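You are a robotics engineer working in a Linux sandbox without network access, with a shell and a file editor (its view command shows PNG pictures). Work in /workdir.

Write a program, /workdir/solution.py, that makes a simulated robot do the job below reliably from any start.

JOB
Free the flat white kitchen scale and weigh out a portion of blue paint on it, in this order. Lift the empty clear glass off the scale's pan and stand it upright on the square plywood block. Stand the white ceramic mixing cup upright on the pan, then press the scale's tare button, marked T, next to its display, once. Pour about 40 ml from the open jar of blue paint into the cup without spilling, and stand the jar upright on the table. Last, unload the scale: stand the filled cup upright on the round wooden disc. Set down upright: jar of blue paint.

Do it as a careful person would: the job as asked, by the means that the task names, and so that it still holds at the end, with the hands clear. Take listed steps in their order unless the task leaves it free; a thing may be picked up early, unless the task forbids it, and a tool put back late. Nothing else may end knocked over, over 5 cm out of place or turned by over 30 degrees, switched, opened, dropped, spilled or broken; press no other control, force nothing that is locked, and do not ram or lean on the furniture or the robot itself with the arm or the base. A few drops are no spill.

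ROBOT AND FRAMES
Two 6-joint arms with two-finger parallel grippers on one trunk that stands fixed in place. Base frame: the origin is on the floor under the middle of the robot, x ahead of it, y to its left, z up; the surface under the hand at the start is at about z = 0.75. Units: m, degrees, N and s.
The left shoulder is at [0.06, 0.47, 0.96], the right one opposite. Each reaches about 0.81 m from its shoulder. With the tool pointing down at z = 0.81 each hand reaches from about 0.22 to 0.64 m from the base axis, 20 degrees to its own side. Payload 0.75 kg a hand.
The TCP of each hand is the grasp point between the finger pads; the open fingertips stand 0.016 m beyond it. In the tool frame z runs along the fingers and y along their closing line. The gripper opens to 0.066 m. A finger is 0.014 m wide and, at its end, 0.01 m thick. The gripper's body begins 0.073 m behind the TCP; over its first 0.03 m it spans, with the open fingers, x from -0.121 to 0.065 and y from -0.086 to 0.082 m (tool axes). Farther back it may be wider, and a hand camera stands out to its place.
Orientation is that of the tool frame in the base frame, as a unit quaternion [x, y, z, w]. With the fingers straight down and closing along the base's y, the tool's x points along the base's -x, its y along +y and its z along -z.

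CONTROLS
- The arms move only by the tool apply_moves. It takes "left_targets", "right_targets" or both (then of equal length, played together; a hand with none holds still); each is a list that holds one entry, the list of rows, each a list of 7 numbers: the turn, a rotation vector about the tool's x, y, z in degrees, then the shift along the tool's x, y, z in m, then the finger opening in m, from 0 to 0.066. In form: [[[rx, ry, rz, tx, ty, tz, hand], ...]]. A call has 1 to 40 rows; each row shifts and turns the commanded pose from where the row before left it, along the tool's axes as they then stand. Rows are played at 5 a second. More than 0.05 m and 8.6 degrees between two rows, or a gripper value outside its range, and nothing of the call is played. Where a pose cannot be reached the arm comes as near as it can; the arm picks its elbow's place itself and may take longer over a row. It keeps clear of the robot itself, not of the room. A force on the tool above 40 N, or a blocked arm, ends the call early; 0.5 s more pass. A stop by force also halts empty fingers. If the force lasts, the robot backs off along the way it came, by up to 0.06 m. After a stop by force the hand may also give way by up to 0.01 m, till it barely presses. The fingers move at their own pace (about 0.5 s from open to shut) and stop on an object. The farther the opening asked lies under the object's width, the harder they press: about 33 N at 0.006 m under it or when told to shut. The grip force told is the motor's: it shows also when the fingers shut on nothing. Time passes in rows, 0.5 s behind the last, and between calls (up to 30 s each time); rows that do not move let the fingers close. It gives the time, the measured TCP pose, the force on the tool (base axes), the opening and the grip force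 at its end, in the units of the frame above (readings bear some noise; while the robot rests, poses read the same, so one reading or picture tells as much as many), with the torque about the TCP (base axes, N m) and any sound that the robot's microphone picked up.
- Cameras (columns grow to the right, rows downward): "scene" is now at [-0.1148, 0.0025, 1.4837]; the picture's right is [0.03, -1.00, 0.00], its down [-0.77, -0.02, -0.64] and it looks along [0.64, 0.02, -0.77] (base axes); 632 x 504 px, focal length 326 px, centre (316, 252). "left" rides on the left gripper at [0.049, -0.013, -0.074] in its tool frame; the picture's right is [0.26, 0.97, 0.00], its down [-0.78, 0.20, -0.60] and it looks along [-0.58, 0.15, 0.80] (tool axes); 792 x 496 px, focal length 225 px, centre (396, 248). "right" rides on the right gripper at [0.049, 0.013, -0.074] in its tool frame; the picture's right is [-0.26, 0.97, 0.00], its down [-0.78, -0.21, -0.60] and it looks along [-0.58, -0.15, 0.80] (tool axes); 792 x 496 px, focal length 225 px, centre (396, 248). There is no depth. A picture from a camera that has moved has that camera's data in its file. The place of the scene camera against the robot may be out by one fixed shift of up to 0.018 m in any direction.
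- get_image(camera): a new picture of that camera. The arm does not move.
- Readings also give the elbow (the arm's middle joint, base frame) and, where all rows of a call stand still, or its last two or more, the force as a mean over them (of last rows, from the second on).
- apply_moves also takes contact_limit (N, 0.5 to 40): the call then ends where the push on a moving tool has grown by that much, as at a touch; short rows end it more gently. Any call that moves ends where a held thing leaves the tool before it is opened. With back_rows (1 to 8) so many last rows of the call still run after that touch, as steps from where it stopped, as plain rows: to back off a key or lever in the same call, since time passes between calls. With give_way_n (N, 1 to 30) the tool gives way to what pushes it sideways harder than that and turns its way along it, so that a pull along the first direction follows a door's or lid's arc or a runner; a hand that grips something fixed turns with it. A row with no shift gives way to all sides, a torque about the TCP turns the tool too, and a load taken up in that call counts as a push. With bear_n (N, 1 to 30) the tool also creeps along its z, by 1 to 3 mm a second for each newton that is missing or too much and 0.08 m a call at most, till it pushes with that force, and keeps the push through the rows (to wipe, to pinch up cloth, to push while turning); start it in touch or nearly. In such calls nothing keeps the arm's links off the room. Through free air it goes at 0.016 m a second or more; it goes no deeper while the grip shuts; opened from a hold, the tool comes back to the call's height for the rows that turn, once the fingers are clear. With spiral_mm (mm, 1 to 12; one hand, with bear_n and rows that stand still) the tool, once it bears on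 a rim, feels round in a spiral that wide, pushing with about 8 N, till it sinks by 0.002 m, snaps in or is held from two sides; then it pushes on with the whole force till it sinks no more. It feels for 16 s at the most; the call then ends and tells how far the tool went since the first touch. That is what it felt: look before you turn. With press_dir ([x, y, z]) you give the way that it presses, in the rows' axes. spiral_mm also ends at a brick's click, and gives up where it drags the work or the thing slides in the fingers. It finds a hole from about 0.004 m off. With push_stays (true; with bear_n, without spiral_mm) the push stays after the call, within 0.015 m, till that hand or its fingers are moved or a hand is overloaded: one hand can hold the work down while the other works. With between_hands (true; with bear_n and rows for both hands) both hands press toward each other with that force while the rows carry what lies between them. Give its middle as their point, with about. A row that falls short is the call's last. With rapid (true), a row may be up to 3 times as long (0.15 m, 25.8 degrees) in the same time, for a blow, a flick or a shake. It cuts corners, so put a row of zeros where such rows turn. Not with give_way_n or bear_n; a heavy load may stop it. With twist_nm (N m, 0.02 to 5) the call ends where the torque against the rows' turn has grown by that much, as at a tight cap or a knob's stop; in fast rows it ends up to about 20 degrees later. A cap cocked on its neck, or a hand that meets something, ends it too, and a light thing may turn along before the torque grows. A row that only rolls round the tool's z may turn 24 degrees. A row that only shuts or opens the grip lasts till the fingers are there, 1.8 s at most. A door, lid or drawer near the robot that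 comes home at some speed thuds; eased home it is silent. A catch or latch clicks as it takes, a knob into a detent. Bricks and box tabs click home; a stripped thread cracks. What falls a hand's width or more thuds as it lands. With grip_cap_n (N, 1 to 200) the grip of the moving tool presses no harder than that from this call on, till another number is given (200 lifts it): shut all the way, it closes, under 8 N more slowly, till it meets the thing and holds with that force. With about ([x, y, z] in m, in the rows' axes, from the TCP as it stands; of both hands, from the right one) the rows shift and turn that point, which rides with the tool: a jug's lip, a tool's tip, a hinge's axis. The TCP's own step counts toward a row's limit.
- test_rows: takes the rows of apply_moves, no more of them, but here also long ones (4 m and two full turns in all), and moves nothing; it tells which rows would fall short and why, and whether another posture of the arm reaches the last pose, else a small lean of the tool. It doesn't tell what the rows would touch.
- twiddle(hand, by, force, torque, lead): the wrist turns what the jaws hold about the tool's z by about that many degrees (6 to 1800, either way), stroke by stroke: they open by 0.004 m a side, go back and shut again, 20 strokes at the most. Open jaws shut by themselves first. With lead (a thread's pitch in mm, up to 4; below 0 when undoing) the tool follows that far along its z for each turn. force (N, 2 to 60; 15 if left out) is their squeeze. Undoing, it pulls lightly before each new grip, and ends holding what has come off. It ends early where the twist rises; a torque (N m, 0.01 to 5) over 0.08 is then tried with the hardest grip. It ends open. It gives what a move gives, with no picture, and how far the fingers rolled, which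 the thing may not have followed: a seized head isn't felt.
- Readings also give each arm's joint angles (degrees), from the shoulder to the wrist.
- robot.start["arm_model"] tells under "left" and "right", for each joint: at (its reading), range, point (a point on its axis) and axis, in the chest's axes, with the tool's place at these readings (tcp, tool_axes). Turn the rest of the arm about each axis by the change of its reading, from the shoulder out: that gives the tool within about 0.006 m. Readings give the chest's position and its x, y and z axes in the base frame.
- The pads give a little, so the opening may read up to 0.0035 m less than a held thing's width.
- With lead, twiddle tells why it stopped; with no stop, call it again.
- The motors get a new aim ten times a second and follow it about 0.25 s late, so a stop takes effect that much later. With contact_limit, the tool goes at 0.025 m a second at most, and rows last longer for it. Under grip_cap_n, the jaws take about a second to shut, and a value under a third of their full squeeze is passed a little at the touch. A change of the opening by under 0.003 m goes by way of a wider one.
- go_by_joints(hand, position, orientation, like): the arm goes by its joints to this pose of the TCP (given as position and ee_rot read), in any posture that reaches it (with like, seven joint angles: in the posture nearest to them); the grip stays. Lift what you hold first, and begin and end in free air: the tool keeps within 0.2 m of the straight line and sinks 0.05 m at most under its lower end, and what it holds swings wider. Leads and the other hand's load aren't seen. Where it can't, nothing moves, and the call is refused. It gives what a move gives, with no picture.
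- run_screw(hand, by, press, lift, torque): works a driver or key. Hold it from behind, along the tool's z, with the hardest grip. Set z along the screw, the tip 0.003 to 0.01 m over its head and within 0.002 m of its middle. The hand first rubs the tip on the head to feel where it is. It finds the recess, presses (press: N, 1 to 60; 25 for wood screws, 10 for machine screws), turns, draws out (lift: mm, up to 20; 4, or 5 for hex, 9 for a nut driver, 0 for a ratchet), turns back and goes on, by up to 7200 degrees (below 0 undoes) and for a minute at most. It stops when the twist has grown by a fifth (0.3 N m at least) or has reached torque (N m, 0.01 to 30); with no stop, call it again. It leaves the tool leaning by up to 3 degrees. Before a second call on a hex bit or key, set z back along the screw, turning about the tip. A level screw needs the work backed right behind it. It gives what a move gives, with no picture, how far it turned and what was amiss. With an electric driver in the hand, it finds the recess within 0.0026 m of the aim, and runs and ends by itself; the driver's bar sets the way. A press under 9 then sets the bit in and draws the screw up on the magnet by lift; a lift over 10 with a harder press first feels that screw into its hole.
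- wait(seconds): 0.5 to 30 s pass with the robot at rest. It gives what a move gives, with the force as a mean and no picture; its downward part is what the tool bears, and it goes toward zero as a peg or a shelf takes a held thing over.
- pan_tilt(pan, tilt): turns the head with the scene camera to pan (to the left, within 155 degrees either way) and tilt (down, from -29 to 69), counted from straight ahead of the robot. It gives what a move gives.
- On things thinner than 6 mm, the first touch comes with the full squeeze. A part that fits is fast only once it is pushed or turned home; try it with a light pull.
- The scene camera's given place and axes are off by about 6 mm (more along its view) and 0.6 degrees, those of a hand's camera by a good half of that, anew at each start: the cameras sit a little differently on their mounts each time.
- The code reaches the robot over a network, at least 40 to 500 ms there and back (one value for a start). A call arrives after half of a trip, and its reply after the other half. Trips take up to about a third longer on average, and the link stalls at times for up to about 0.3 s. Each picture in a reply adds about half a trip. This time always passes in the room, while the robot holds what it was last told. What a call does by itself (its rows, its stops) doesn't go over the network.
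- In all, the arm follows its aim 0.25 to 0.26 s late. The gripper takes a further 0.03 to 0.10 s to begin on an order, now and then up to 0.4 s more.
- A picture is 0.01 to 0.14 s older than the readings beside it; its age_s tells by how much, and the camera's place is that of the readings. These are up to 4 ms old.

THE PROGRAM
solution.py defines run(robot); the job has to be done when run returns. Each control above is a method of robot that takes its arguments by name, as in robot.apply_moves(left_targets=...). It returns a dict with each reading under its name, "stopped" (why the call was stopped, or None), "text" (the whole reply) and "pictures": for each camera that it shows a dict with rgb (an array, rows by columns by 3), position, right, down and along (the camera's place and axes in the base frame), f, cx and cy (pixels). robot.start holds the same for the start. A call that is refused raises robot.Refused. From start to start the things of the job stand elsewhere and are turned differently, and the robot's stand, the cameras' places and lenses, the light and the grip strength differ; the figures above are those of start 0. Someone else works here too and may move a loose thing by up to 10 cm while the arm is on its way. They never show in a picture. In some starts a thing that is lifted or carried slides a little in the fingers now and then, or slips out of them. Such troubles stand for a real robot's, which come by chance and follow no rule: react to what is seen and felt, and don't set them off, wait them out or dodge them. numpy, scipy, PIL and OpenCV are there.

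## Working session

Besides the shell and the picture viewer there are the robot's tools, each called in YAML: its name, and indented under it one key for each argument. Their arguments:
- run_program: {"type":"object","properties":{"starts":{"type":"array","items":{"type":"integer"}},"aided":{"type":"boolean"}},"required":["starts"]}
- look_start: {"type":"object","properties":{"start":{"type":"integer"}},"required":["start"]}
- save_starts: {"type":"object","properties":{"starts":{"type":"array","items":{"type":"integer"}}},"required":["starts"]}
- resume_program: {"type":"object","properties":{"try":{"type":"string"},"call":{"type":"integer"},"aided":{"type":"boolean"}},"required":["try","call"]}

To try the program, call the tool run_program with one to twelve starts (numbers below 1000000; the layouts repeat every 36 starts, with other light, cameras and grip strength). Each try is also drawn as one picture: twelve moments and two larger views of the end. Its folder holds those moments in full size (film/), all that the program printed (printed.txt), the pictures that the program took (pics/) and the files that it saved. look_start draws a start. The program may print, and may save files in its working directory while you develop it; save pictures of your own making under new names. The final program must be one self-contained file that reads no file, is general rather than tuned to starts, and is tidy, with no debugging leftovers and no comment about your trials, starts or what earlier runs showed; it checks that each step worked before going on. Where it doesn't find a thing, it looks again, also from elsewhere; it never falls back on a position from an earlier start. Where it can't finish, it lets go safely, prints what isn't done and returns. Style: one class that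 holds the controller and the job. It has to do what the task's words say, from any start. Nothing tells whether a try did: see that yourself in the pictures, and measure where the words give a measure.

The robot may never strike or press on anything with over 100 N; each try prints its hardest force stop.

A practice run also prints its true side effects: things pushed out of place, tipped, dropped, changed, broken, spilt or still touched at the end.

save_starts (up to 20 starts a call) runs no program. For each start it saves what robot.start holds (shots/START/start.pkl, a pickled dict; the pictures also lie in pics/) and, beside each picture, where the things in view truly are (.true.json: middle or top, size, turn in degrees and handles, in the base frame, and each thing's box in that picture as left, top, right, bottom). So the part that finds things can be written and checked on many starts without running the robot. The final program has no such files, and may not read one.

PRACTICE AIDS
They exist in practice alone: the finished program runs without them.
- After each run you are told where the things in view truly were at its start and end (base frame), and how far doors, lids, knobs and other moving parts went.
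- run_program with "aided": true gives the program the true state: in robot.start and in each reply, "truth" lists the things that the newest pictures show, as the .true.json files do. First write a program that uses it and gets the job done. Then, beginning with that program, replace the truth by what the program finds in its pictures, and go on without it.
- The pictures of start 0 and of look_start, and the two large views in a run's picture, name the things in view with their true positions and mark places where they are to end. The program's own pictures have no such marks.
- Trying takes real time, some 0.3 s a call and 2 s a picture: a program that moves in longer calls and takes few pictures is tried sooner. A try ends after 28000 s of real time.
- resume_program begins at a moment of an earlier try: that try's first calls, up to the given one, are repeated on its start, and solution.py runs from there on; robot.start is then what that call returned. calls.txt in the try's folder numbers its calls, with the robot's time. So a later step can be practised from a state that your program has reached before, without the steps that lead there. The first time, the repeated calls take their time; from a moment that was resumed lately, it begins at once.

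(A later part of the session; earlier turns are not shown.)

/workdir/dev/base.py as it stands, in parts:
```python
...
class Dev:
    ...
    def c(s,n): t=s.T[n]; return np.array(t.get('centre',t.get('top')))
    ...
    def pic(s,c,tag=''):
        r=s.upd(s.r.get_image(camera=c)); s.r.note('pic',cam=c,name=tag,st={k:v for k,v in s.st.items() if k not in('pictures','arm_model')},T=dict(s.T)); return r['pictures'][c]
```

run_program:
  starts: [0,16,7]
  aided: true

```text
start 0: the program ran to its end; ended at 127 s after 101 calls; force stops 0; side effects: none; picture: runs/005_start0/film.png
truly, at the start (base frame, m): spare rinse glass middle [0.45, 0.118, 0.797], turned -90.0 degrees; plywood block middle [0.265, -0.182, 0.759], turned 139.0 degrees; mixing cup middle [0.434, 0.35, 0.776], turned 161.0 degrees; kitchen scale pan top [0.45, 0.118, 0.768], turned 0.0 degrees; kitchen scale tare button middle [0.505, 0.014, 0.769], slid to -0.0 (shut 0.0, open 0.002); jar of blue paint middle [0.471, -0.114, 0.781], turned 171.0 degrees; white table top [0.669, -0.462, 0.75], turned -90.0 degrees; wooden disc middle [0.627, 0.179, 0.754], turned 122.0 degrees; kitchen scale middle [0.45, 0.1, 0.759], turned 0.0 degrees; black turntable middle [0.736, -0.182, 0.813], turned to -0.0 degrees (shut 0.0, open 360.0)
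truly, at the end (base frame, m): spare rinse glass middle [0.45, 0.118, 0.797], turned -90.0 degrees; plywood block middle [0.265, -0.182, 0.759], turned 139.0 degrees; mixing cup middle [0.434, 0.35, 0.776], turned 161.0 degrees; kitchen scale pan top [0.45, 0.118, 0.768], turned 0.0 degrees; kitchen scale tare button middle [0.505, 0.014, 0.769], slid to -0.0 (shut 0.0, open 0.002); jar of blue paint middle [0.471, -0.114, 0.781], turned 171.0 degrees; white table top [0.669, -0.462, 0.75], turned -90.0 degrees; wooden disc middle [0.627, 0.179, 0.754], turned 122.0 degrees
truly, parts that move: kitchen scale tare button slides from 0 (shut) to 2 (open) mm: -0 at the start, -0 to -0 on the way, -0 at the end; black turntable turns from 0 (shut) to 360 (open) degrees: -0 at the start, -0 to -0 on the way, -0 at the end
[ 1.2  1.  -0.2] [13.9, -13.5, -0.6]
left 12 [0.445 0.122 0.897] -78 47 [ 2.4 -2.3  7.2] [ 0.  -1.2 -0.1] [ 2.3 -2.5  6.9] [-0.3 -1.1  0. ] [1.6, -3.2, 4.7]
left 13 [0.394 0.098 0.915] -26 21 [0.2 3.2 3.1] [ 0.  -0.7 -0.1] [0.4 3.1 3.6] [ 0.1 -0.7 -0.1] [-8.0, 13.8, -1.9]
left 14 [0.363 0.143 0.949] -84 19 [ -1.8   0.6 -12. ] [1.6 0.8 0.1] [ -1.7   0.7 -11.2] [ 1.6  0.8 -0.1] [-1.8, -0.2, -9.2]
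left 15 [0.298 0.043 0.942] -50 30 [3.  4.5 1. ] [ 0.3 -0.2  0.1] [3.  3.8 0.9] [ 0.3 -0.5  0. ] [-4.6, 11.1, 0.8]
right 0 [ 0.453 -0.088  0.931] 48 13 [-4.8 -3.5  3.3] [-0.2  0.1 -0.5] [-4.3 -2.2  3.7] [ 0.  -0.  -0.4] [-11.5, -13.4, -0.2]
right 1 [0.382 0.029 0.974] 42 31 [ -1.3  -5.  -18. ] [-2.   1.5  0.1] [ -0.8  -3.6 -15.2] [-1.6  1.  -0.1] [0.5, -1.0, -4.7]
right 2 [0.328 0.015 0.953] 34 21 [  1.7   0.8 -12.3] [-1.   0.   0.3] [  0.6  -0.2 -12.7] [-1.1  0.1  0.3] [9.5, 18.4, -1.3]
right 3 [ 0.368 -0.042  1.005] 35 33 [-0.9  1.7 -9.5] [-1.1  0.9 -0. ] [ -0.6   1.1 -10.1] [-1.2  0.8 -0.1] [7.7, 12.3, -1.6]
right 4 [ 0.376 -0.054  0.891] 36 44 [ 1.2  1.5 10.7] [ 0.9 -0.3 -0.5] [1.4 1.4 9.6] [ 0.8 -0.6 -0.2] [-0.4, 1.8, 5.6]
right 5 [ 0.357 -0.082  0.91 ] 18 28 [-0.1 -2.2 -8.2] [-0.9  0.1  0. ] [-0.5 -2.1 -7.6] [-0.8  0.3 -0.2] [-0.9, -2.1, -6.4]
right 6 [ 0.457 -0.08   0.931] 35 10 [-1.2  2.2  3.2] [ 0.1 -0.3 -0.1] [-1.   3.3  3.6] [ 0.2  0.1 -0. ] [-9.2, -8.4, 0.2]
right 7 [ 0.401 -0.179  0.901] 42 25 [-0.3  2.1 -6.5] [-0.8  1.   0.2] [-0.9  1.4 -6.5] [-0.5  1.   0.2] [11.4, 10.5, -1.2]
right 8 [ 0.38  -0.198  0.914] 61 41 [-0.7  2.  -4.7] [-0.3  0.5  0.2] [-0.7  1.7 -4.6] [-0.1  0.7 -0. ] [10.1, 8.3, -5.5]
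right 9 [ 0.31  -0.043  0.962] 87 0 [ 0.4 -2.4  3.1] [ 0.7 -0.4 -0.1] [ 0.8 -1.2  3.5] [ 0.5 -0.5  0. ] [-9.5, -17.8, -5.3]
right 10 [ 0.36  -0.062  0.902] 49 49 [-1.5  1.8 -2.6] [-2.3  1.3  1.1] [-1.3  1.6 -2.5] [-2.4  1.   1.4] [5.7, 9.1, -3.2]
right 11 [ 0.323 -0.038  1.004] 48 37 [  1.3   0.3 -10.7] [-3.4  1.1  1.7] [ 1.2  0.7 -9.6] [-3.2  1.1  1.6] [0.9, -0.4, -8.2]
right 12 [ 0.466 -0.127  0.947] 29 7 [-2.5  5.   7.7] [-1.4  0.5  1.7] [-2.1  5.1  7.8] [-1.4  0.5  1.6] [-17.0, -13.5, -5.0]
right 13 [ 0.38 -0.05  0.93] 92 42 [ 0.1  3.3 -0.2] [-2.1  0.6  1.3] [-0.3  3.4  0. ] [-2.   0.7  1.3] [4.7, 6.1, 0.0]
right 14 [ 0.275 -0.027  0.975] 27 47 [-3.3 -0.6  4.7] [-1.8  0.5  1.7] [-3.5 -0.4  4.9] [-1.6  0.6  1.4] [-0.4, -10.5, -1.4]
right 15 [ 0.3   -0.159  0.994] 82 13 [-1.   2.6  8.6] [-1.4  0.2  1.4] [-0.8  2.5  9.1] [-1.5  0.2  1.4] [-8.9, -9.6, -5.1]

start 16: the program ran to its end; ended at 125 s after 101 calls; force stops 0; side effects: none; picture: runs/005_start16/film.png
truly, at the start (base frame, m): spare rinse glass middle [0.4, 0.118, 0.797], turned -90.0 degrees; plywood block middle [0.312, -0.205, 0.759], turned 92.0 degrees; mixing cup middle [0.269, 0.36, 0.776], turned 17.0 degrees; kitchen scale pan top [0.4, 0.118, 0.768], turned 0.0 degrees; kitchen scale tare button middle [0.455, 0.014, 0.769], slid to -0.0 (shut 0.0, open 0.002); jar of blue paint middle [0.367, -0.074, 0.781], turned -107.0 degrees; white table top [0.619, -0.462, 0.75], turned -90.0 degrees; wooden disc middle [0.584, 0.374, 0.754], turned -22.0 degrees; kitchen scale middle [0.4, 0.1, 0.759], turned 0.0 degrees
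truly, at the end (base frame, m): spare rinse glass middle [0.4, 0.118, 0.797], turned -90.0 degrees; plywood block middle [0.312, -0.205, 0.759], turned 92.0 degrees; mixing cup middle [0.269, 0.36, 0.776], turned 17.0 degrees; kitchen scale pan top [0.4, 0.118, 0.768], turned 0.0 degrees; kitchen scale tare button middle [0.455, 0.014, 0.769], slid to -0.0 (shut 0.0, open 0.002); jar of blue paint middle [0.367, -0.074, 0.781], turned -107.0 degrees; white table top [0.619, -0.462, 0.75], turned -90.0 degrees; wooden disc middle [0.584, 0.374, 0.754], turned -22.0 degrees; kitchen scale middle [0.4, 0.1, 0.759], turned 0.0 degrees
truly, parts that move: kitchen scale tare button slides from 0 (shut) to 2 (open) mm: -0 at the start, -0 to -0 on the way, -0 at the end; black turntable turns from 0 (shut) to 360 (open) degrees: -0 at the start, -0 to -0 on the way, -0 at the end
6]
left 12 [0.344 0.098 0.915] -30 21 [-0.1  3.9  3.6] [-0.3 -0.3 -0.2] [-0.   3.8  3.8] [-0.2 -0.2  0.1] [-7.5, 12.4, -1.6]
left 13 [0.474 0.083 0.925] -69 7 [-2.7  0.1  1.8] [ 0.  -0.2  0. ] [-1.9 -0.6  2. ] [ 0.2 -0.2 -0.2] [-20.2, 16.7, -4.2]
left 14 [0.313 0.143 0.949] -89 19 [ 3.6 -0.7 -8. ] [1.  0.5 0.3] [ 1.7 -0.2 -9. ] [1.  0.6 0.2] [13.5, -11.5, -1.0]
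left 15 [0.483 0.247 1.007] -52 11 [-3.3  0.5 -0.1] [-0.5  0.2 -0.7] [-2.2  0.8  0.3] [-0.6  0.1 -0.6] [-16.2, 7.4, -5.8]
right 0 [0.392 0.011 1.007] 48 19 [ 1.8 -4.7  4.5] [ 0.3  0.2 -0.3] [ 2.2 -3.5  4.7] [ 0.3  0.3 -0.1] [-14.0, -22.5, -9.6]
right 1 [0.332 0.029 0.974] 46 31 [  2.7  -0.2 -14.5] [-1.4  0.9 -0. ] [  2.2  -0.7 -14.8] [-1.4  0.7  0.2] [10.4, 20.7, 0.2]
right 2 [0.278 0.015 0.953] 38 21 [ 1.3  2.2 -7.6] [-0.4 -0.1  0.3] [ 0.6  1.9 -7.8] [-0.6 -0.   0.2] [5.1, 12.1, -1.4]
right 3 [ 0.318 -0.042  1.005] 40 33 [-0.9  4.5 -9.6] [-1.2  0.8 -0.2] [-0.9  3.6 -9.6] [-1.1  0.6 -0.1] [7.3, 17.6, 1.3]
right 4 [ 0.326 -0.054  0.891] 41 44 [1.7 2.3 9.9] [ 1.3 -0.4 -0.7] [1.6 2.2 8.4] [ 1.  -0.7 -0. ] [-0.8, 3.0, 5.7]
right 5 [ 0.465 -0.086  0.956] 66 12 [ 0.2 -0.2  1.6] [ 0.5  0.1 -0.2] [ 0.9 -0.   2.4] [ 0.4  0.1 -0.1] [-19.5, -16.7, -5.3]
right 6 [ 0.307 -0.082  0.91 ] 23 28 [  1.5   0.  -10.5] [-0.7  0.5 -0.1] [  1.3   0.  -10.4] [-0.7  0.5 -0.1] [7.7, 11.4, -3.3]
right 7 [ 0.407 -0.08   0.931] 39 10 [-3.5 -1.5  2.6] [ 0.5 -0.2  0.1] [-3.5 -1.4  2.6] [0.5 0.  0.1] [-13.7, -16.3, -4.0]
right 8 [ 0.351 -0.179  0.901] 47 25 [-0.1  2.6 -7.4] [-0.5  0.9  0.1] [-0.6  0.9 -7.7] [-0.3  0.8  0.2] [10.8, 11.8, -2.5]
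right 9 [ 0.31  -0.062  0.902] 53 49 [  7.4 -16.3   6.4] [-2.1  2.2 -1.5] [  7.2 -16.2   6.2] [-2.3  1.9 -1.1] [-1.9, -2.2, 3.6]
right 10 [ 0.273 -0.038  1.004] 53 37 [  9.5 -14.7 -16.5] [-3.9  3.2 -1.2] [  8.7 -14.2 -14.2] [-4.   3.2 -1.2] [0.3, -1.4, -8.0]
right 11 [ 0.416 -0.127  0.947] 33 7 [  2.8 -16.7   3. ] [-2.2  2.3 -0.8] [  3.6 -16.6   2.9] [-2.2  2.4 -0.8] [-14.4, -13.2, -3.8]
right 12 [ 0.33 -0.05  0.93] 97 42 [  6.9 -14.5   2.6] [-2.5  2.3 -0.8] [  6.9 -14.6   2.4] [-2.4  2.2 -0.8] [2.2, 3.2, 1.7]
right 13 [ 0.446 -0.094  0.999] 82 26 [  5.  -16.3  -4.2] [-2.2  2.6 -0.7] [  6.7 -16.3  -3.2] [-2.3  2.5 -0.8] [-16.9, -10.5, -5.6]
right 14 [ 0.462 -0.051  0.969] 80 33 [  7.4 -21.5  -6.8] [-3.2  3.  -1.1] [  7.7 -20.5  -6.7] [-3.   2.9 -1.2] [-15.6, -13.0, -1.0]
right 15 [ 0.304 -0.095  1.004] 81 8 [13.4 -8.8 -6.8] [-2.8  3.1 -1.2] [12.5 -9.6 -6.5] [-3.1  3.2 -1.2] [12.3, 16.1, 3.0]

start 7: the program ran to its end; ended at 163 s after 101 calls; force stops 0; side effects: none; picture: runs/005_start7/film.png
truly, at the start (base frame, m): spare rinse glass middle [0.4, 0.218, 0.797], turned -90.0 degrees; plywood block middle [0.289, -0.133, 0.759], turned -130.0 degrees; mixing cup middle [0.338, 0.405, 0.776], turned -67.0 degrees; kitchen scale pan top [0.4, 0.218, 0.768], turned 0.0 degrees; kitchen scale tare button middle [0.455, 0.114, 0.769], slid to -0.0 (shut 0.0, open 0.002); jar of blue paint middle [0.435, -0.079, 0.781], turned -36.0 degrees; white table top [0.619, -0.362, 0.75], turned -90.0 degrees; wooden disc middle [0.597, 0.36, 0.754], turned 68.0 degrees; kitchen scale middle [0.4, 0.2, 0.759], turned 0.0 degrees
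truly, at the end (base frame, m): spare rinse glass middle [0.4, 0.218, 0.797], turned -90.0 degrees; plywood block middle [0.289, -0.133, 0.759], turned -130.0 degrees; mixing cup middle [0.338, 0.405, 0.776], turned -67.0 degrees; kitchen scale pan top [0.4, 0.218, 0.768], turned 0.0 degrees; kitchen scale tare button middle [0.455, 0.114, 0.769], slid to -0.0 (shut 0.0, open 0.002); jar of blue paint middle [0.435, -0.079, 0.781], turned -36.0 degrees; white table top [0.619, -0.362, 0.75], turned -90.0 degrees; wooden disc middle [0.597, 0.36, 0.754], turned 68.0 degrees; kitchen scale middle [0.4, 0.2, 0.759], turned 0.0 degrees
truly, parts that move: kitchen scale tare button slides from 0 (shut) to 2 (open) mm: -0 at the start, -0 to -0 on the way, -0 at the end; black turntable turns from 0 (shut) to 360 (open) degrees: -0 at the start, -0 to -0 on the way, -0 at the end
0.5 -1.2 -0.1] [ 3.5 -1.   4.9] [ 0.1 -1.3 -0. ] [2.1, -3.0, 5.3]
left 12 [0.344 0.198 0.915] -22 21 [ 0.6  3.4 -0.1] [ 0.1 -0.6 -0. ] [0.9 2.5 0.9] [ 0.3 -0.6  0.3] [-7.1, 10.6, -2.0]
left 13 [0.474 0.183 0.925] -61 7 [-1.8 -0.7  1.7] [ 0.4 -0.5  0.3] [-0.6 -1.3  1.2] [ 0.4 -0.3  0.2] [-15.6, 9.0, -4.3]
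left 14 [0.313 0.243 0.949] -79 19 [ 4.2  0.1 -5.7] [1.1 0.2 0.3] [ 2.4  0.2 -6. ] [ 0.9  0.3 -0. ] [10.7, -8.2, 0.5]
left 15 [0.316 0.238 0.919] -74 19 [2.2 0.5 5.8] [-0.1 -0.8 -0.2] [2.  1.1 4.7] [ 0.1 -0.8  0. ] [2.9, -0.1, 6.9]
right 0 [0.318 0.058 1.005] 45 33 [-2.1 -5.   3.5] [-0.1  0.6 -0.1] [-1.5 -3.2  3.8] [ 0.   0.6 -0.2] [-6.0, -18.8, -2.4]
right 1 [0.326 0.046 0.891] 46 44 [ 0.4  2.5 11.8] [ 0.7  0.2 -0.6] [0.1 3.2 9.9] [ 0.7 -0.  -0.2] [1.0, 2.9, 6.1]
right 2 [ 0.462 -0.024  0.94 ] 51 18 [-4.3  1.1  2.4] [ 0.4  0.2 -0.1] [-3.9  1.   2.8] [ 0.2  0.3 -0.1] [-18.7, -18.5, -6.0]
right 3 [0.307 0.018 0.91 ] 29 28 [ -0.8   0.1 -12.5] [-1.2  0.7 -0.2] [ -1.3  -0.6 -12.4] [-1.1  0.8 -0.1] [6.9, 20.3, -1.4]
right 4 [ 0.33  -0.098  0.914] 75 41 [-1.1  2.5 -5.4] [-0.3  0.6  0.1] [-1.5  2.1 -5.5] [-0.2  0.8  0.1] [8.4, 11.0, -4.5]
right 5 [0.31  0.038 0.902] 59 49 [-1.7 -2.8  4.9] [ 0.4  0.4 -0.4] [-1.4 -2.2  5.5] [ 0.4 -0.2 -0.1] [-2.9, -12.3, 4.1]
right 6 [0.273 0.062 1.004] 57 37 [  0.7  -3.1 -13.2] [-1.1  0.4 -0.2] [  0.1  -2.3 -10. ] [-1.1  0.4 -0.2] [-1.6, -6.7, -8.2]
right 7 [ 0.416 -0.027  0.947] 40 7 [-3.7 -1.2  4.4] [ 0.6 -0.1 -0. ] [-3.6 -0.9  4.2] [0.5 0.1 0. ] [-18.1, -20.8, -6.5]
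right 8 [0.33 0.05 0.93] 102 42 [0.3 1.6 2.1] [ 0.3 -0.2 -0.1] [0.1 1.7 2.2] [ 0.4 -0.1  0. ] [0.4, 2.9, 1.3]
right 9 [0.304 0.005 1.004] 87 8 [ 0.9 -2.3  3.7] [ 1.   0.  -0.1] [ 0.8 -2.8  4. ] [ 0.6 -0.2 -0.3] [-11.1, -21.2, -8.6]
right 10 [ 0.324 -0.081  0.911] 39 45 [ 1.   1.5 -3.7] [ 0.   0.8 -0.7] [ 0.5  1.2 -4. ] [-0.3  0.4 -0.3] [6.0, 11.0, -3.3]
right 11 [ 0.481 -0.09   0.993] 79 24 [-4.1  0.4  1.8] [ 0.7  0.5 -0.2] [-3.4  0.2  1.8] [0.6 0.3 0.1] [-17.6, -11.4, -4.7]
right 12 [0.405 0.029 0.975] 55 18 [-1.3 -3.   4.8] [0.4 0.2 0.4] [-0.8 -2.4  4.9] [ 0.4  0.1 -0.1] [-16.7, -25.3, -8.0]
right 13 [ 0.47  -0.092  0.925] 63 14 [ -1.7   1.5 -15.9] [-0.6  1.6 -0. ] [ -1.9   1.  -15.8] [-0.6  1.6 -0.2] [19.0, 17.0, -0.2]
right 14 [0.356 0.001 0.918] 74 34 [ -1.5  -2.  -13.1] [-0.8  1.   0. ] [ -1.9  -1.9 -13. ] [-0.8  1.2  0. ] [12.0, 15.5, -2.3]
right 15 [0.327 0.012 0.925] 58 23 [-0.7 -2.   3.2] [0.7 0.1 0. ] [-0.6 -1.8  3.9] [ 0.5 -0.1 -0. ] [-8.0, -15.6, -2.6]
```

```bash
cd /workdir; cat > dev/mont.py <<'E'
import pickle,sys,numpy as np,cv2
def pics(run):
    L=pickle.load(open(f'/workdir/runs/{run}/log.pkl','rb')); out=[]
    for i,(n,k,r) in enumerate(L):
        if n=='get_image': out.append((k['camera'],r['pictures'][k['camera']],L[i+1][1] if i+1<len(L) and L[i+1][0]=='note' else {}))
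    return out
def montage(ims,cols=3,w=660,fn='/tmp/m.png',labels=None):
    o=[]
    for j,im in enumerate(ims):
        im=np.ascontiguousarray(im[...,::-1]); h=int(w*ims[0].shape[0]/ims[0].shape[1])
        im=cv2.resize(im,(w,h),interpolation=cv2.INTER_AREA if w<im.shape[1] else cv2.INTER_CUBIC)
        cv2.putText(im,str(labels[j] if labels else j),(4,18),0,0.55,(0,0,255),2); o.append(im)
    while len(o)%cols: o.append(o[0]*0)
    cv2.imwrite(fn,np.vstack([np.hstack(o[i:i+cols]) for i in range(0,len(o),cols)]))
if __name__=='__main__':
    P=pics(sys.argv[1]); idx=eval(sys.argv[2]) if len(sys.argv)>2 else range(len(P))
    idx=[i for i in idx if i<len(P)]
    montage([P[i][1]['rgb'] for i in idx],int(sys.argv[3]) if len(sys.argv)>3 else 3,int(sys.argv[4]) if len(sys.argv)>4 else 560,labels=[f"{i} {P[i][0]} {P[i][2].get('name','')}" for i in idx])
E
python3 dev/mont.py 005_start16 "[1,2,3,4,5,6,21,22,25]"; python3 - <<'E'
import pickle
L=pickle.load(open('/workdir/runs/005_start16/log.pkl','rb'))
base=set(L[0][2])
for n,k,r in L:
    ex={a:b for a,b in r.items() if a not in base and 'allow' not in a and 'mean' not in a}
    if ex and n!='get_image': print(n,ex)
E
```

```text
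apply_moves {'right hand out of reach, approached as far as the arm can': "row 5 (row 5: the arm can't take that pose from this posture; short by 0.019 m and 4.0 degrees)"}
```

View /tmp/m.png

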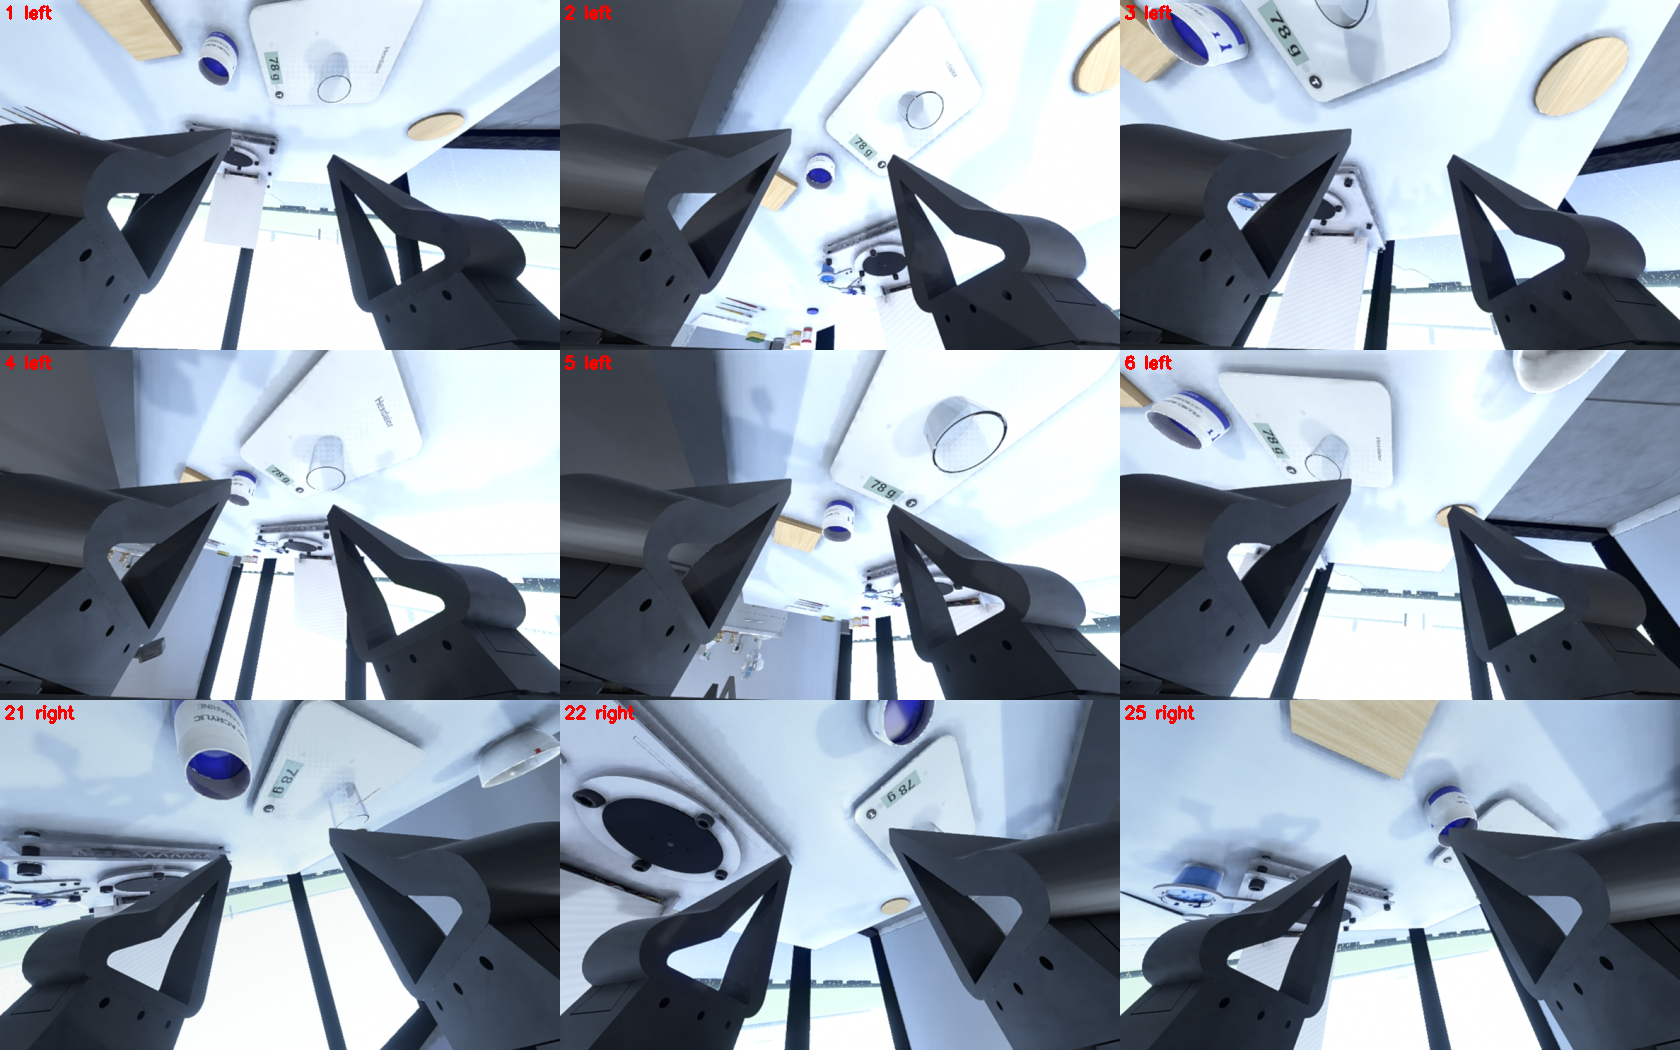

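```bash
cd /workdir; cat > dev/rect.py <<'E'
import sys; sys.path.insert(0,'/workdir/dev')
from mont import *
from base import *
def proj(pic,P):
    q=(np.asarray(P)-pic['position'])@np.array([pic['right'],pic['down'],pic['along']]).T
    return q[...,:2]/q[...,2:]*pic['f']+[pic['cx'],pic['cy']]
def ortho(pic,c,z,half,res):
    a=np.arange(-half,half,res); X,Y=np.meshgrid(-a,-a,indexing='ij')
    uv=proj(pic,np.stack([c[0]+X,c[1]+Y,X*0+z],-1)).astype(np.float32)
    return cv2.remap(pic['rgb'],uv[...,0]-.5,uv[...,1]-.5,cv2.INTER_CUBIC)
if __name__=='__main__':
    P=pics('005_start16'); ims=[]
    for i in [0,1,2,3,5,6,21,22,27]:
        im=ortho(P[i][1],[0.4,0.1],0.768,0.14,0.0005)
        cv2.rectangle(im,(60,110),(500,450),(255,0,0),1); cv2.circle(im,(280+172,280-110),3,(255,0,0),-1)
        ims.append(im)
    montage(ims,3,500)
E
python3 dev/rect.py
```

```text
(no output)
```

View /tmp/m.png

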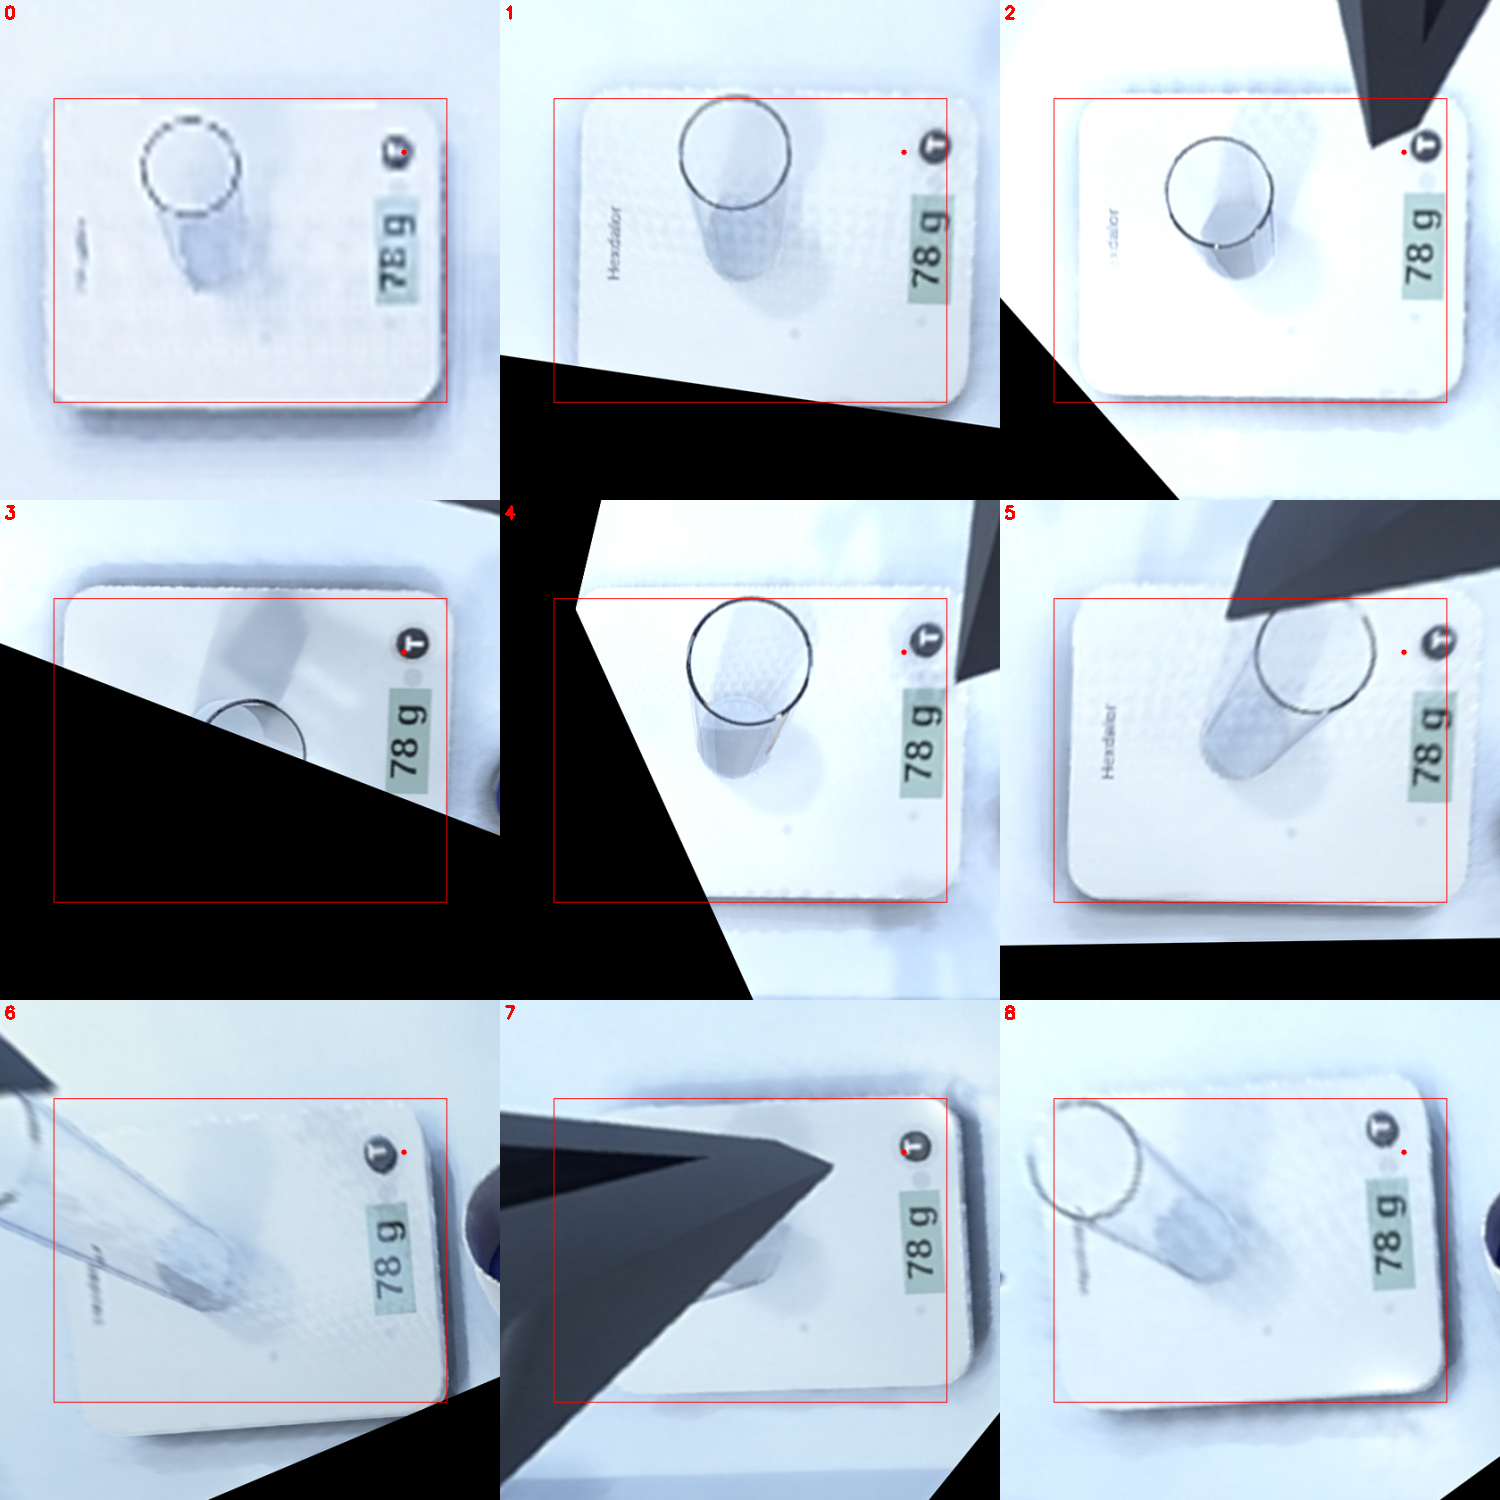

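```bash
cd /workdir; cat > dev/fit0.py <<'E'
import sys; sys.path.insert(0,'/workdir/dev')
from rect import *
from scipy.ndimage import map_coordinates, gaussian_filter
from scipy.optimize import least_squares
def circ(c,r,z,n=40):
    a=np.arange(n)*2*np.pi/n; o=np.stack([np.cos(a),np.sin(a),0*a],1)
    return np.array([c[0],c[1],z])+r*o,o
def rect(c,yaw,hx,hy,z,n=10):
    t=np.linspace(-.85,.85,n);P=[];O=[]
    for ox,oy in[(1,0),(0,1),(-1,0),(0,-1)]:
        P.append(np.stack([hx*(ox+t*abs(oy)),hy*(oy+t*abs(ox)),0*t],1)); O.append(np.tile([ox,oy,0.],(n,1)))
    return np.vstack(P)@Rz(yaw).T+[c[0],c[1],z],np.vstack(O)@Rz(yaw).T
def sil(P,O,cam,z0):
    P=P.copy(); P[((cam-P)*O).sum(1)>0,2]=z0; return P,O
G=dict(dx=0.,dy=-0.086,hx=0.030,hy=0.0117,rT=0.009,rg=0.024,rj=0.026,zd=0.7685)
def models(T,cam,G=G):
    c=lambda n:np.array(T[n]['centre'])
    S=c('kitchen scale')
    return [('disp','dark',*rect(S+[G['dx'],G['dy'],0],0,G['hx'],G['hy'],G['zd'])),
      ('T','dark',*sil(*circ(S+[0.055,-0.086,0],G['rT'],0.771,16),cam,0.768)),
      ('glass','ridge',*circ(c('spare rinse glass'),G['rg'],0.826)),
      ('jar','dark',*circ(c('jar of blue paint'),G['rj'],0.812)),
      ('disc','wood',*sil(*circ(c('wooden disc'),0.05,0.759),cam,0.75)),
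      ('block','wood',*sil(*rect(c('plywood block'),T['plywood block']['yaw'],.05,.05,0.768),cam,0.75))]
def moved(pic,x):
    R=Rot.from_rotvec(x[3:6]).as_matrix()
    return dict(pic,position=pic['position']+x[:3],right=R@pic['right'],down=R@pic['down'],along=R@pic['along'])
def chans(pic):
    L=np.log(gaussian_filter(pic['rgb'].astype(np.float32),(0.7,0.7,0))+8)
    lum=gaussian_filter(pic['rgb'].astype(np.float32).max(2),0.7)
    dark=cv2.morphologyEx((lum<105).astype(np.uint8),cv2.MORPH_OPEN,np.ones((13,13),np.uint8))
    n,lab=cv2.connectedComponents(dark); border=np.unique(np.r_[lab[-1],lab[:,0],lab[:,-1],lab[0]]); m=np.isin(lab,border[border>0])
    m=cv2.dilate(m.astype(np.uint8),np.ones((7,7),np.uint8))
    return dict(dark=L[...,0],ridge=L[...,1],wood=L[...,2]-L[...,0],mask=m)
def smp(im,uv,order=1,cval=0): return map_coordinates(im,[uv[...,1]-.5,uv[...,0]-.5],order=order,cval=cval,mode='constant')
def response(C,kind,uv,n):
    im=C[kind]
    if kind=='ridge': r=np.minimum(smp(im,uv+2.5*n),smp(im,uv-2.5*n))-smp(im,uv)
    else: r=smp(im,uv+n)-smp(im,uv-n)
    h,w=im.shape; ok=(uv[...,0]>4)&(uv[...,0]<w-4)&(uv[...,1]>4)&(uv[...,1]<h-4)&(smp(C['mask'],uv,0,1)==0)
    return r*ok
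def normals(pic,P,O):
    uv=proj(pic,P); t=proj(pic,P+1e-4*np.cross([0,0,1],O))-uv; n=np.stack([t[:,1],-t[:,0]],1); n/=np.linalg.norm(n,axis=1)[:,None]+1e-12
    n*=np.sign(((proj(pic,P+1e-4*O)-uv)*n).sum(1))[:,None]; return uv,n
def match(pic,C,M,reach,coarse=0):
    out=[]
    for name,kind,P,O in M:
        if ((P-pic['position'])@pic['along']).min()<0.02: continue
        uv,n=normals(pic,P,O)
        if coarse:
            g=np.arange(-coarse,coarse+1,1.5); D=np.stack(np.meshgrid(g,g),-1).reshape(-1,1,2)
            sc=np.clip(response(C,kind,uv+D,n),-.1,.15).mean(1)
            if name=='T': sc-=0.0005*np.linalg.norm(D[:,0]-last,axis=1)
            if sc.max()<0.04: continue
            last=D[sc.argmax(),0]; uv=uv+last
        s=np.arange(-reach,reach+.01,.25)
        r=response(C,kind,uv[:,None]+s[:,None]*n[:,None],n[:,None]); r=np.minimum(r,9); k=r.argmax(1); ok=(r.max(1)>0.05)&(k>0)&(k<len(s)-1)
        if ok.sum()>5: out.append((name,ok,(uv+s[k,None]*n)[ok],n[ok]))
    return out
def resid(pic,M,obs):
    Md={m[0]:m[2] for m in M}
    return np.concatenate([((proj(pic,Md[nm][ok])-q)*n).sum(1) for nm,ok,q,n in obs]+[[]])
def fit(pic,T,G=G):
    C=chans(pic); x=np.zeros(6); M=models(T,pic['position'],G)
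    for reach,co,fs in[(4,30,1.5),(4,6,1),(3,0,.5),(2,0,.4),(1.5,0,.3)]:
        try: obs=match(moved(pic,x),C,M,reach,co)
        except UnboundLocalError: return None
        x=least_squares(lambda x:np.r_[resid(moved(pic,x),M,obs),x[:3]/0.05,x[3:]/0.15],x,loss='cauchy',f_scale=fs,x_scale=0.01).x
    return x,obs,resid(moved(pic,x),M,obs)
if __name__=='__main__':
    ALL=[]
    for run in ['005_start0','005_start16','005_start7']:
        for i,(c,pic,n) in enumerate(pics(run)):
            if c=='scene': continue
            f=fit(pic,n['T'])
            if f is None or len(f[1])<3: continue
            x,obs,r=f; ALL.append((run,i,c,{k:v for k,v in pic.items() if k!='rgb'},n,x,obs))
    # shared geometry
    keys=['dx','dy','hx','hy','rT','rg','rj']
    for it in range(6):
        A=[];B=[]
        for j,(run,i,c,pic,n,x,obs) in enumerate(ALL):
            def f(v): return resid(moved(pic,v[:6]),models(n['T'],pic['position'],dict(G,**dict(zip(keys,v[6:])))),obs)
            v=np.r_[x,[G[k] for k in keys]]; r=f(v); J=np.stack([(f(v+1e-6*e)-r)/1e-6 for e in np.eye(len(v))],1)
            w=1/np.sqrt(1+(r/.5)**2); J*=w[:,None]; r=r*w
            Pi=np.linalg.pinv(J[:,:6]); A.append(J[:,6:]-J[:,:6]@Pi@J[:,6:]); B.append(r-J[:,:6]@Pi@r); x-=Pi@r
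        d=np.linalg.lstsq(np.vstack(A),-np.concatenate(B),rcond=None)[0]
        for k,e in zip(keys,d): G[k]+=e
    print({k:round(v,4) for k,v in G.items()})
    ALL=[]
    for run in ['005_start0','005_start16','005_start7']:
        for i,(c,pic,n) in enumerate(pics(run)):
            if c=='scene': continue
            f=fit(pic,n['T'])
            if f is None or len(f[1])<3: continue
            x,obs,r=f; st=n['st']; R=Rot.from_quat(st[c+'_ee_rot']).as_matrix(); p=np.array(st[c+'_position'])
            dp=x[:3]+Rot.from_rotvec(x[3:]).apply(p-pic['position'])-(p-pic['position'])
            ALL.append((run,i,c,{k:v for k,v in pic.items() if k!='rgb'},n,x,obs,r))
            if run!='005_start7': print(run[-2:],i,c[0],''.join(o[0][0] for o in obs),len(r),'%.2f'%np.median(abs(r)),'tcp',np.round(dp*1000).astype(int),'rot(tool)',np.round(np.degrees(R.T@x[3:]),1))
    pickle.dump(ALL,open('/tmp/all.pkl','wb'))
E
time python3 dev/fit0.py
```

```text
{'dx': np.float64(0.0), 'dy': np.float64(-0.0862), 'hx': np.float64(0.0298), 'hy': np.float64(0.0117), 'rT': np.float64(0.008), 'rg': np.float64(0.0239), 'rj': np.float64(0.0243), 'zd': 0.7685}
t0 1 l dTgjd 156 0.24 tcp [-2  5 -1] rot(tool) [-0.1  0.9  1.3]
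t0 2 l dTgjdb 164 0.24 tcp [-3  6  2] rot(tool) [0.8 1.  1.3]
t0 3 l dTgdb 112 0.24 tcp [-3  3  3] rot(tool) [0.5 1.1 1.3]
t0 4 l dgd 60 0.23 tcp [-2  5 -1] rot(tool) [-0.2  0.5  1. ]
t0 5 l dTgjdb 167 0.25 tcp [-1  4  4] rot(tool) [1.2 0.8 1.8]
t0 6 l dTgjdb 163 0.28 tcp [-1  4  1] rot(tool) [ 1.5 -0.1  1.3]
t0 7 l dTgjdb 155 0.25 tcp [3 8 0] rot(tool) [0.6 0.8 1. ]
t0 8 l dTgjdb 180 0.25 tcp [-2  5  0] rot(tool) [1.2 0.5 1.2]
t0 9 l dTgjd 145 0.23 tcp [0 5 2] rot(tool) [1.5 0.3 1.3]
t0 10 l dTgjdb 164 0.27 tcp [-1  2  1] rot(tool) [ 1.5 -0.3  1.4]
t0 11 l dTgjdb 162 0.24 tcp [-2  4  3] rot(tool) [1.3 0.7 1.5]
t0 12 l dTgjdb 124 0.25 tcp [-1  3  2] rot(tool) [1.1 0.8 1.3]
t0 13 l dTgjdb 176 0.29 tcp [0 3 2] rot(tool) [ 1.3 -0.6  1.2]
t0 14 l dTgd 112 0.21 tcp [-1  4  2] rot(tool) [0.7 1.7 0.7]
t0 15 l dgjdb 156 0.23 tcp [-1  5  3] rot(tool) [ 1.6 -0.1  1.2]
t0 16 l dTgjdb 179 0.28 tcp [-1  6  1] rot(tool) [0.6 1.  1.1]
t0 17 r dTjd 113 0.31 tcp [2 0 2] rot(tool) [ 2.5  1.4 -2.6]
t0 18 r dTgjd 155 0.24 tcp [ 6 -2 -2] rot(tool) [ 1.8  0.8 -2.9]
t0 19 r dTgjd 144 0.23 tcp [ 7 -4 -2] rot(tool) [ 1.9  0.4 -2.6]
t0 20 r dTgjd 148 0.22 tcp [ 5 -2 -1] rot(tool) [ 2.   0.7 -2.9]
t0 21 r dTjd 114 0.24 tcp [ 7 -2 -1] rot(tool) [ 2.1  0.2 -3.2]
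t0 22 r dTjd 97 0.33 tcp [4 0 2] rot(tool) [ 3.4  0.2 -2. ]
t0 23 r dTjd 90 0.23 tcp [4 2 3] rot(tool) [ 3.3  2.  -1.9]
t0 25 r dTgjd 125 0.34 tcp [1 0 0] rot(tool) [-0.4  0.7 -2.8]
t0 26 r dTgjb 120 0.26 tcp [ 3  6 -2] rot(tool) [ 1.4  3.  -1.1]
t0 27 r dTgjd 133 0.22 tcp [ 6 -1 -2] rot(tool) [ 1.9  0.9 -3.1]
t0 28 r dTgjd 149 0.25 tcp [ 5 -1 -3] rot(tool) [ 1.8  1.  -3. ]
t0 29 r djd 75 0.20 tcp [2 2 7] rot(tool) [ 3.7  1.4 -1.7]
t0 30 r dTgd 99 0.20 tcp [ 2  1 -2] rot(tool) [-0.4  1.3 -2.6]
t0 31 r dTgjd 139 0.24 tcp [ 7 -2  0] rot(tool) [ 2.1 -0.4 -3.2]
t0 32 r dgjdb 122 0.23 tcp [ 1  2 -3] rot(tool) [ 1.4  2.  -2.4]
16 1 l dTgjdb 171 0.24 tcp [4 7 1] rot(tool) [-1.3  1.3 -1.3]
16 2 l dTgjdb 154 0.23 tcp [4 7 5] rot(tool) [ 1.3  1.6 -0.8]
16 3 l dTgjdb 131 0.21 tcp [1 3 2] rot(tool) [ 0.5  2.2 -1.1]
16 4 l dTgjb 131 0.25 tcp [-1  4 -2] rot(tool) [ 1.   1.3 -1.2]
16 5 l dTgjb 160 0.22 tcp [2 6 2] rot(tool) [ 1.5  1.2 -1.2]
16 6 l dTgjd 135 0.24 tcp [ 2  5 -1] rot(tool) [-0.7  1.7 -1.1]
16 7 l dTgjdb 176 0.27 tcp [2 4 4] rot(tool) [-0.6  2.  -0.9]
16 8 l dTgjdb 163 0.29 tcp [-2  1  0] rot(tool) [ 1.7  0.2 -1.1]
16 10 l dTgd 110 0.23 tcp [2 5 3] rot(tool) [ 1.4  1.7 -1.1]
16 11 l dTgd 94 0.21 tcp [1 5 2] rot(tool) [ 1.4  1.8 -1.4]
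16 12 l dTgjb 149 0.29 tcp [0 1 3] rot(tool) [ 1.7 -0.8 -1.2]
16 13 l dTgjdb 170 0.24 tcp [2 6 1] rot(tool) [-0.6  1.7 -1.3]
16 14 l dTg 75 0.08 tcp [1 4 4] rot(tool) [ 1.4  1.8 -0.9]
16 15 l dgjb 150 0.24 tcp [1 5 2] rot(tool) [ 1.9  0.7 -1.3]
16 16 l dTgjdb 158 0.25 tcp [0 2 2] rot(tool) [ 1.3  1.6 -1. ]
16 17 r dTgd 108 0.24 tcp [-1 -3  3] rot(tool) [-1.6  0.5  3. ]
16 18 r dTgjd 140 0.24 tcp [ 1 -1  2] rot(tool) [-0.3  1.6  4. ]
16 19 r dTgjdb 158 0.29 tcp [1 0 3] rot(tool) [-0.4  2.1  3.8]
16 20 r dTgjd 141 0.25 tcp [-1 -1  3] rot(tool) [0.2 1.6 4. ]
16 21 r dTgj 111 0.25 tcp [ 4 -6  2] rot(tool) [1.2 0.6 4.3]
16 22 r dTjd 104 0.24 tcp [ 2 -4  2] rot(tool) [-3.  -0.6  3.4]
16 23 r dTjb 113 0.22 tcp [ 1 -3  0] rot(tool) [0.6 1.2 4. ]
16 24 r dTgj 87 0.25 tcp [-1 -1  6] rot(tool) [-1.1  1.3  3.2]
16 26 r dTgjd 132 0.36 tcp [ 3 -6  3] rot(tool) [1.4 0.6 4.5]
16 27 r dTgjd 149 0.28 tcp [-3  1  6] rot(tool) [0.4 1.8 4.3]
16 28 r dgjdb 118 0.25 tcp [-2 -2  3] rot(tool) [-1.8  0.7  3. ]
16 29 r dTgj 105 0.23 tcp [ 2 -2  7] rot(tool) [-0.4 -1.4  3.7]
16 30 r dTgjd 130 0.22 tcp [ 3 -1  8] rot(tool) [-2.  -0.4  3. ]
16 31 r dTgd 111 0.23 tcp [3 0 7] rot(tool) [-1.7 -0.4  3.2]
16 32 r dTgjdb 164 0.23 tcp [-1 -4  3] rot(tool) [-2.1 -1.   2.7]
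real	0m47.261s
user	0m46.675s
sys	0m1.329s
```

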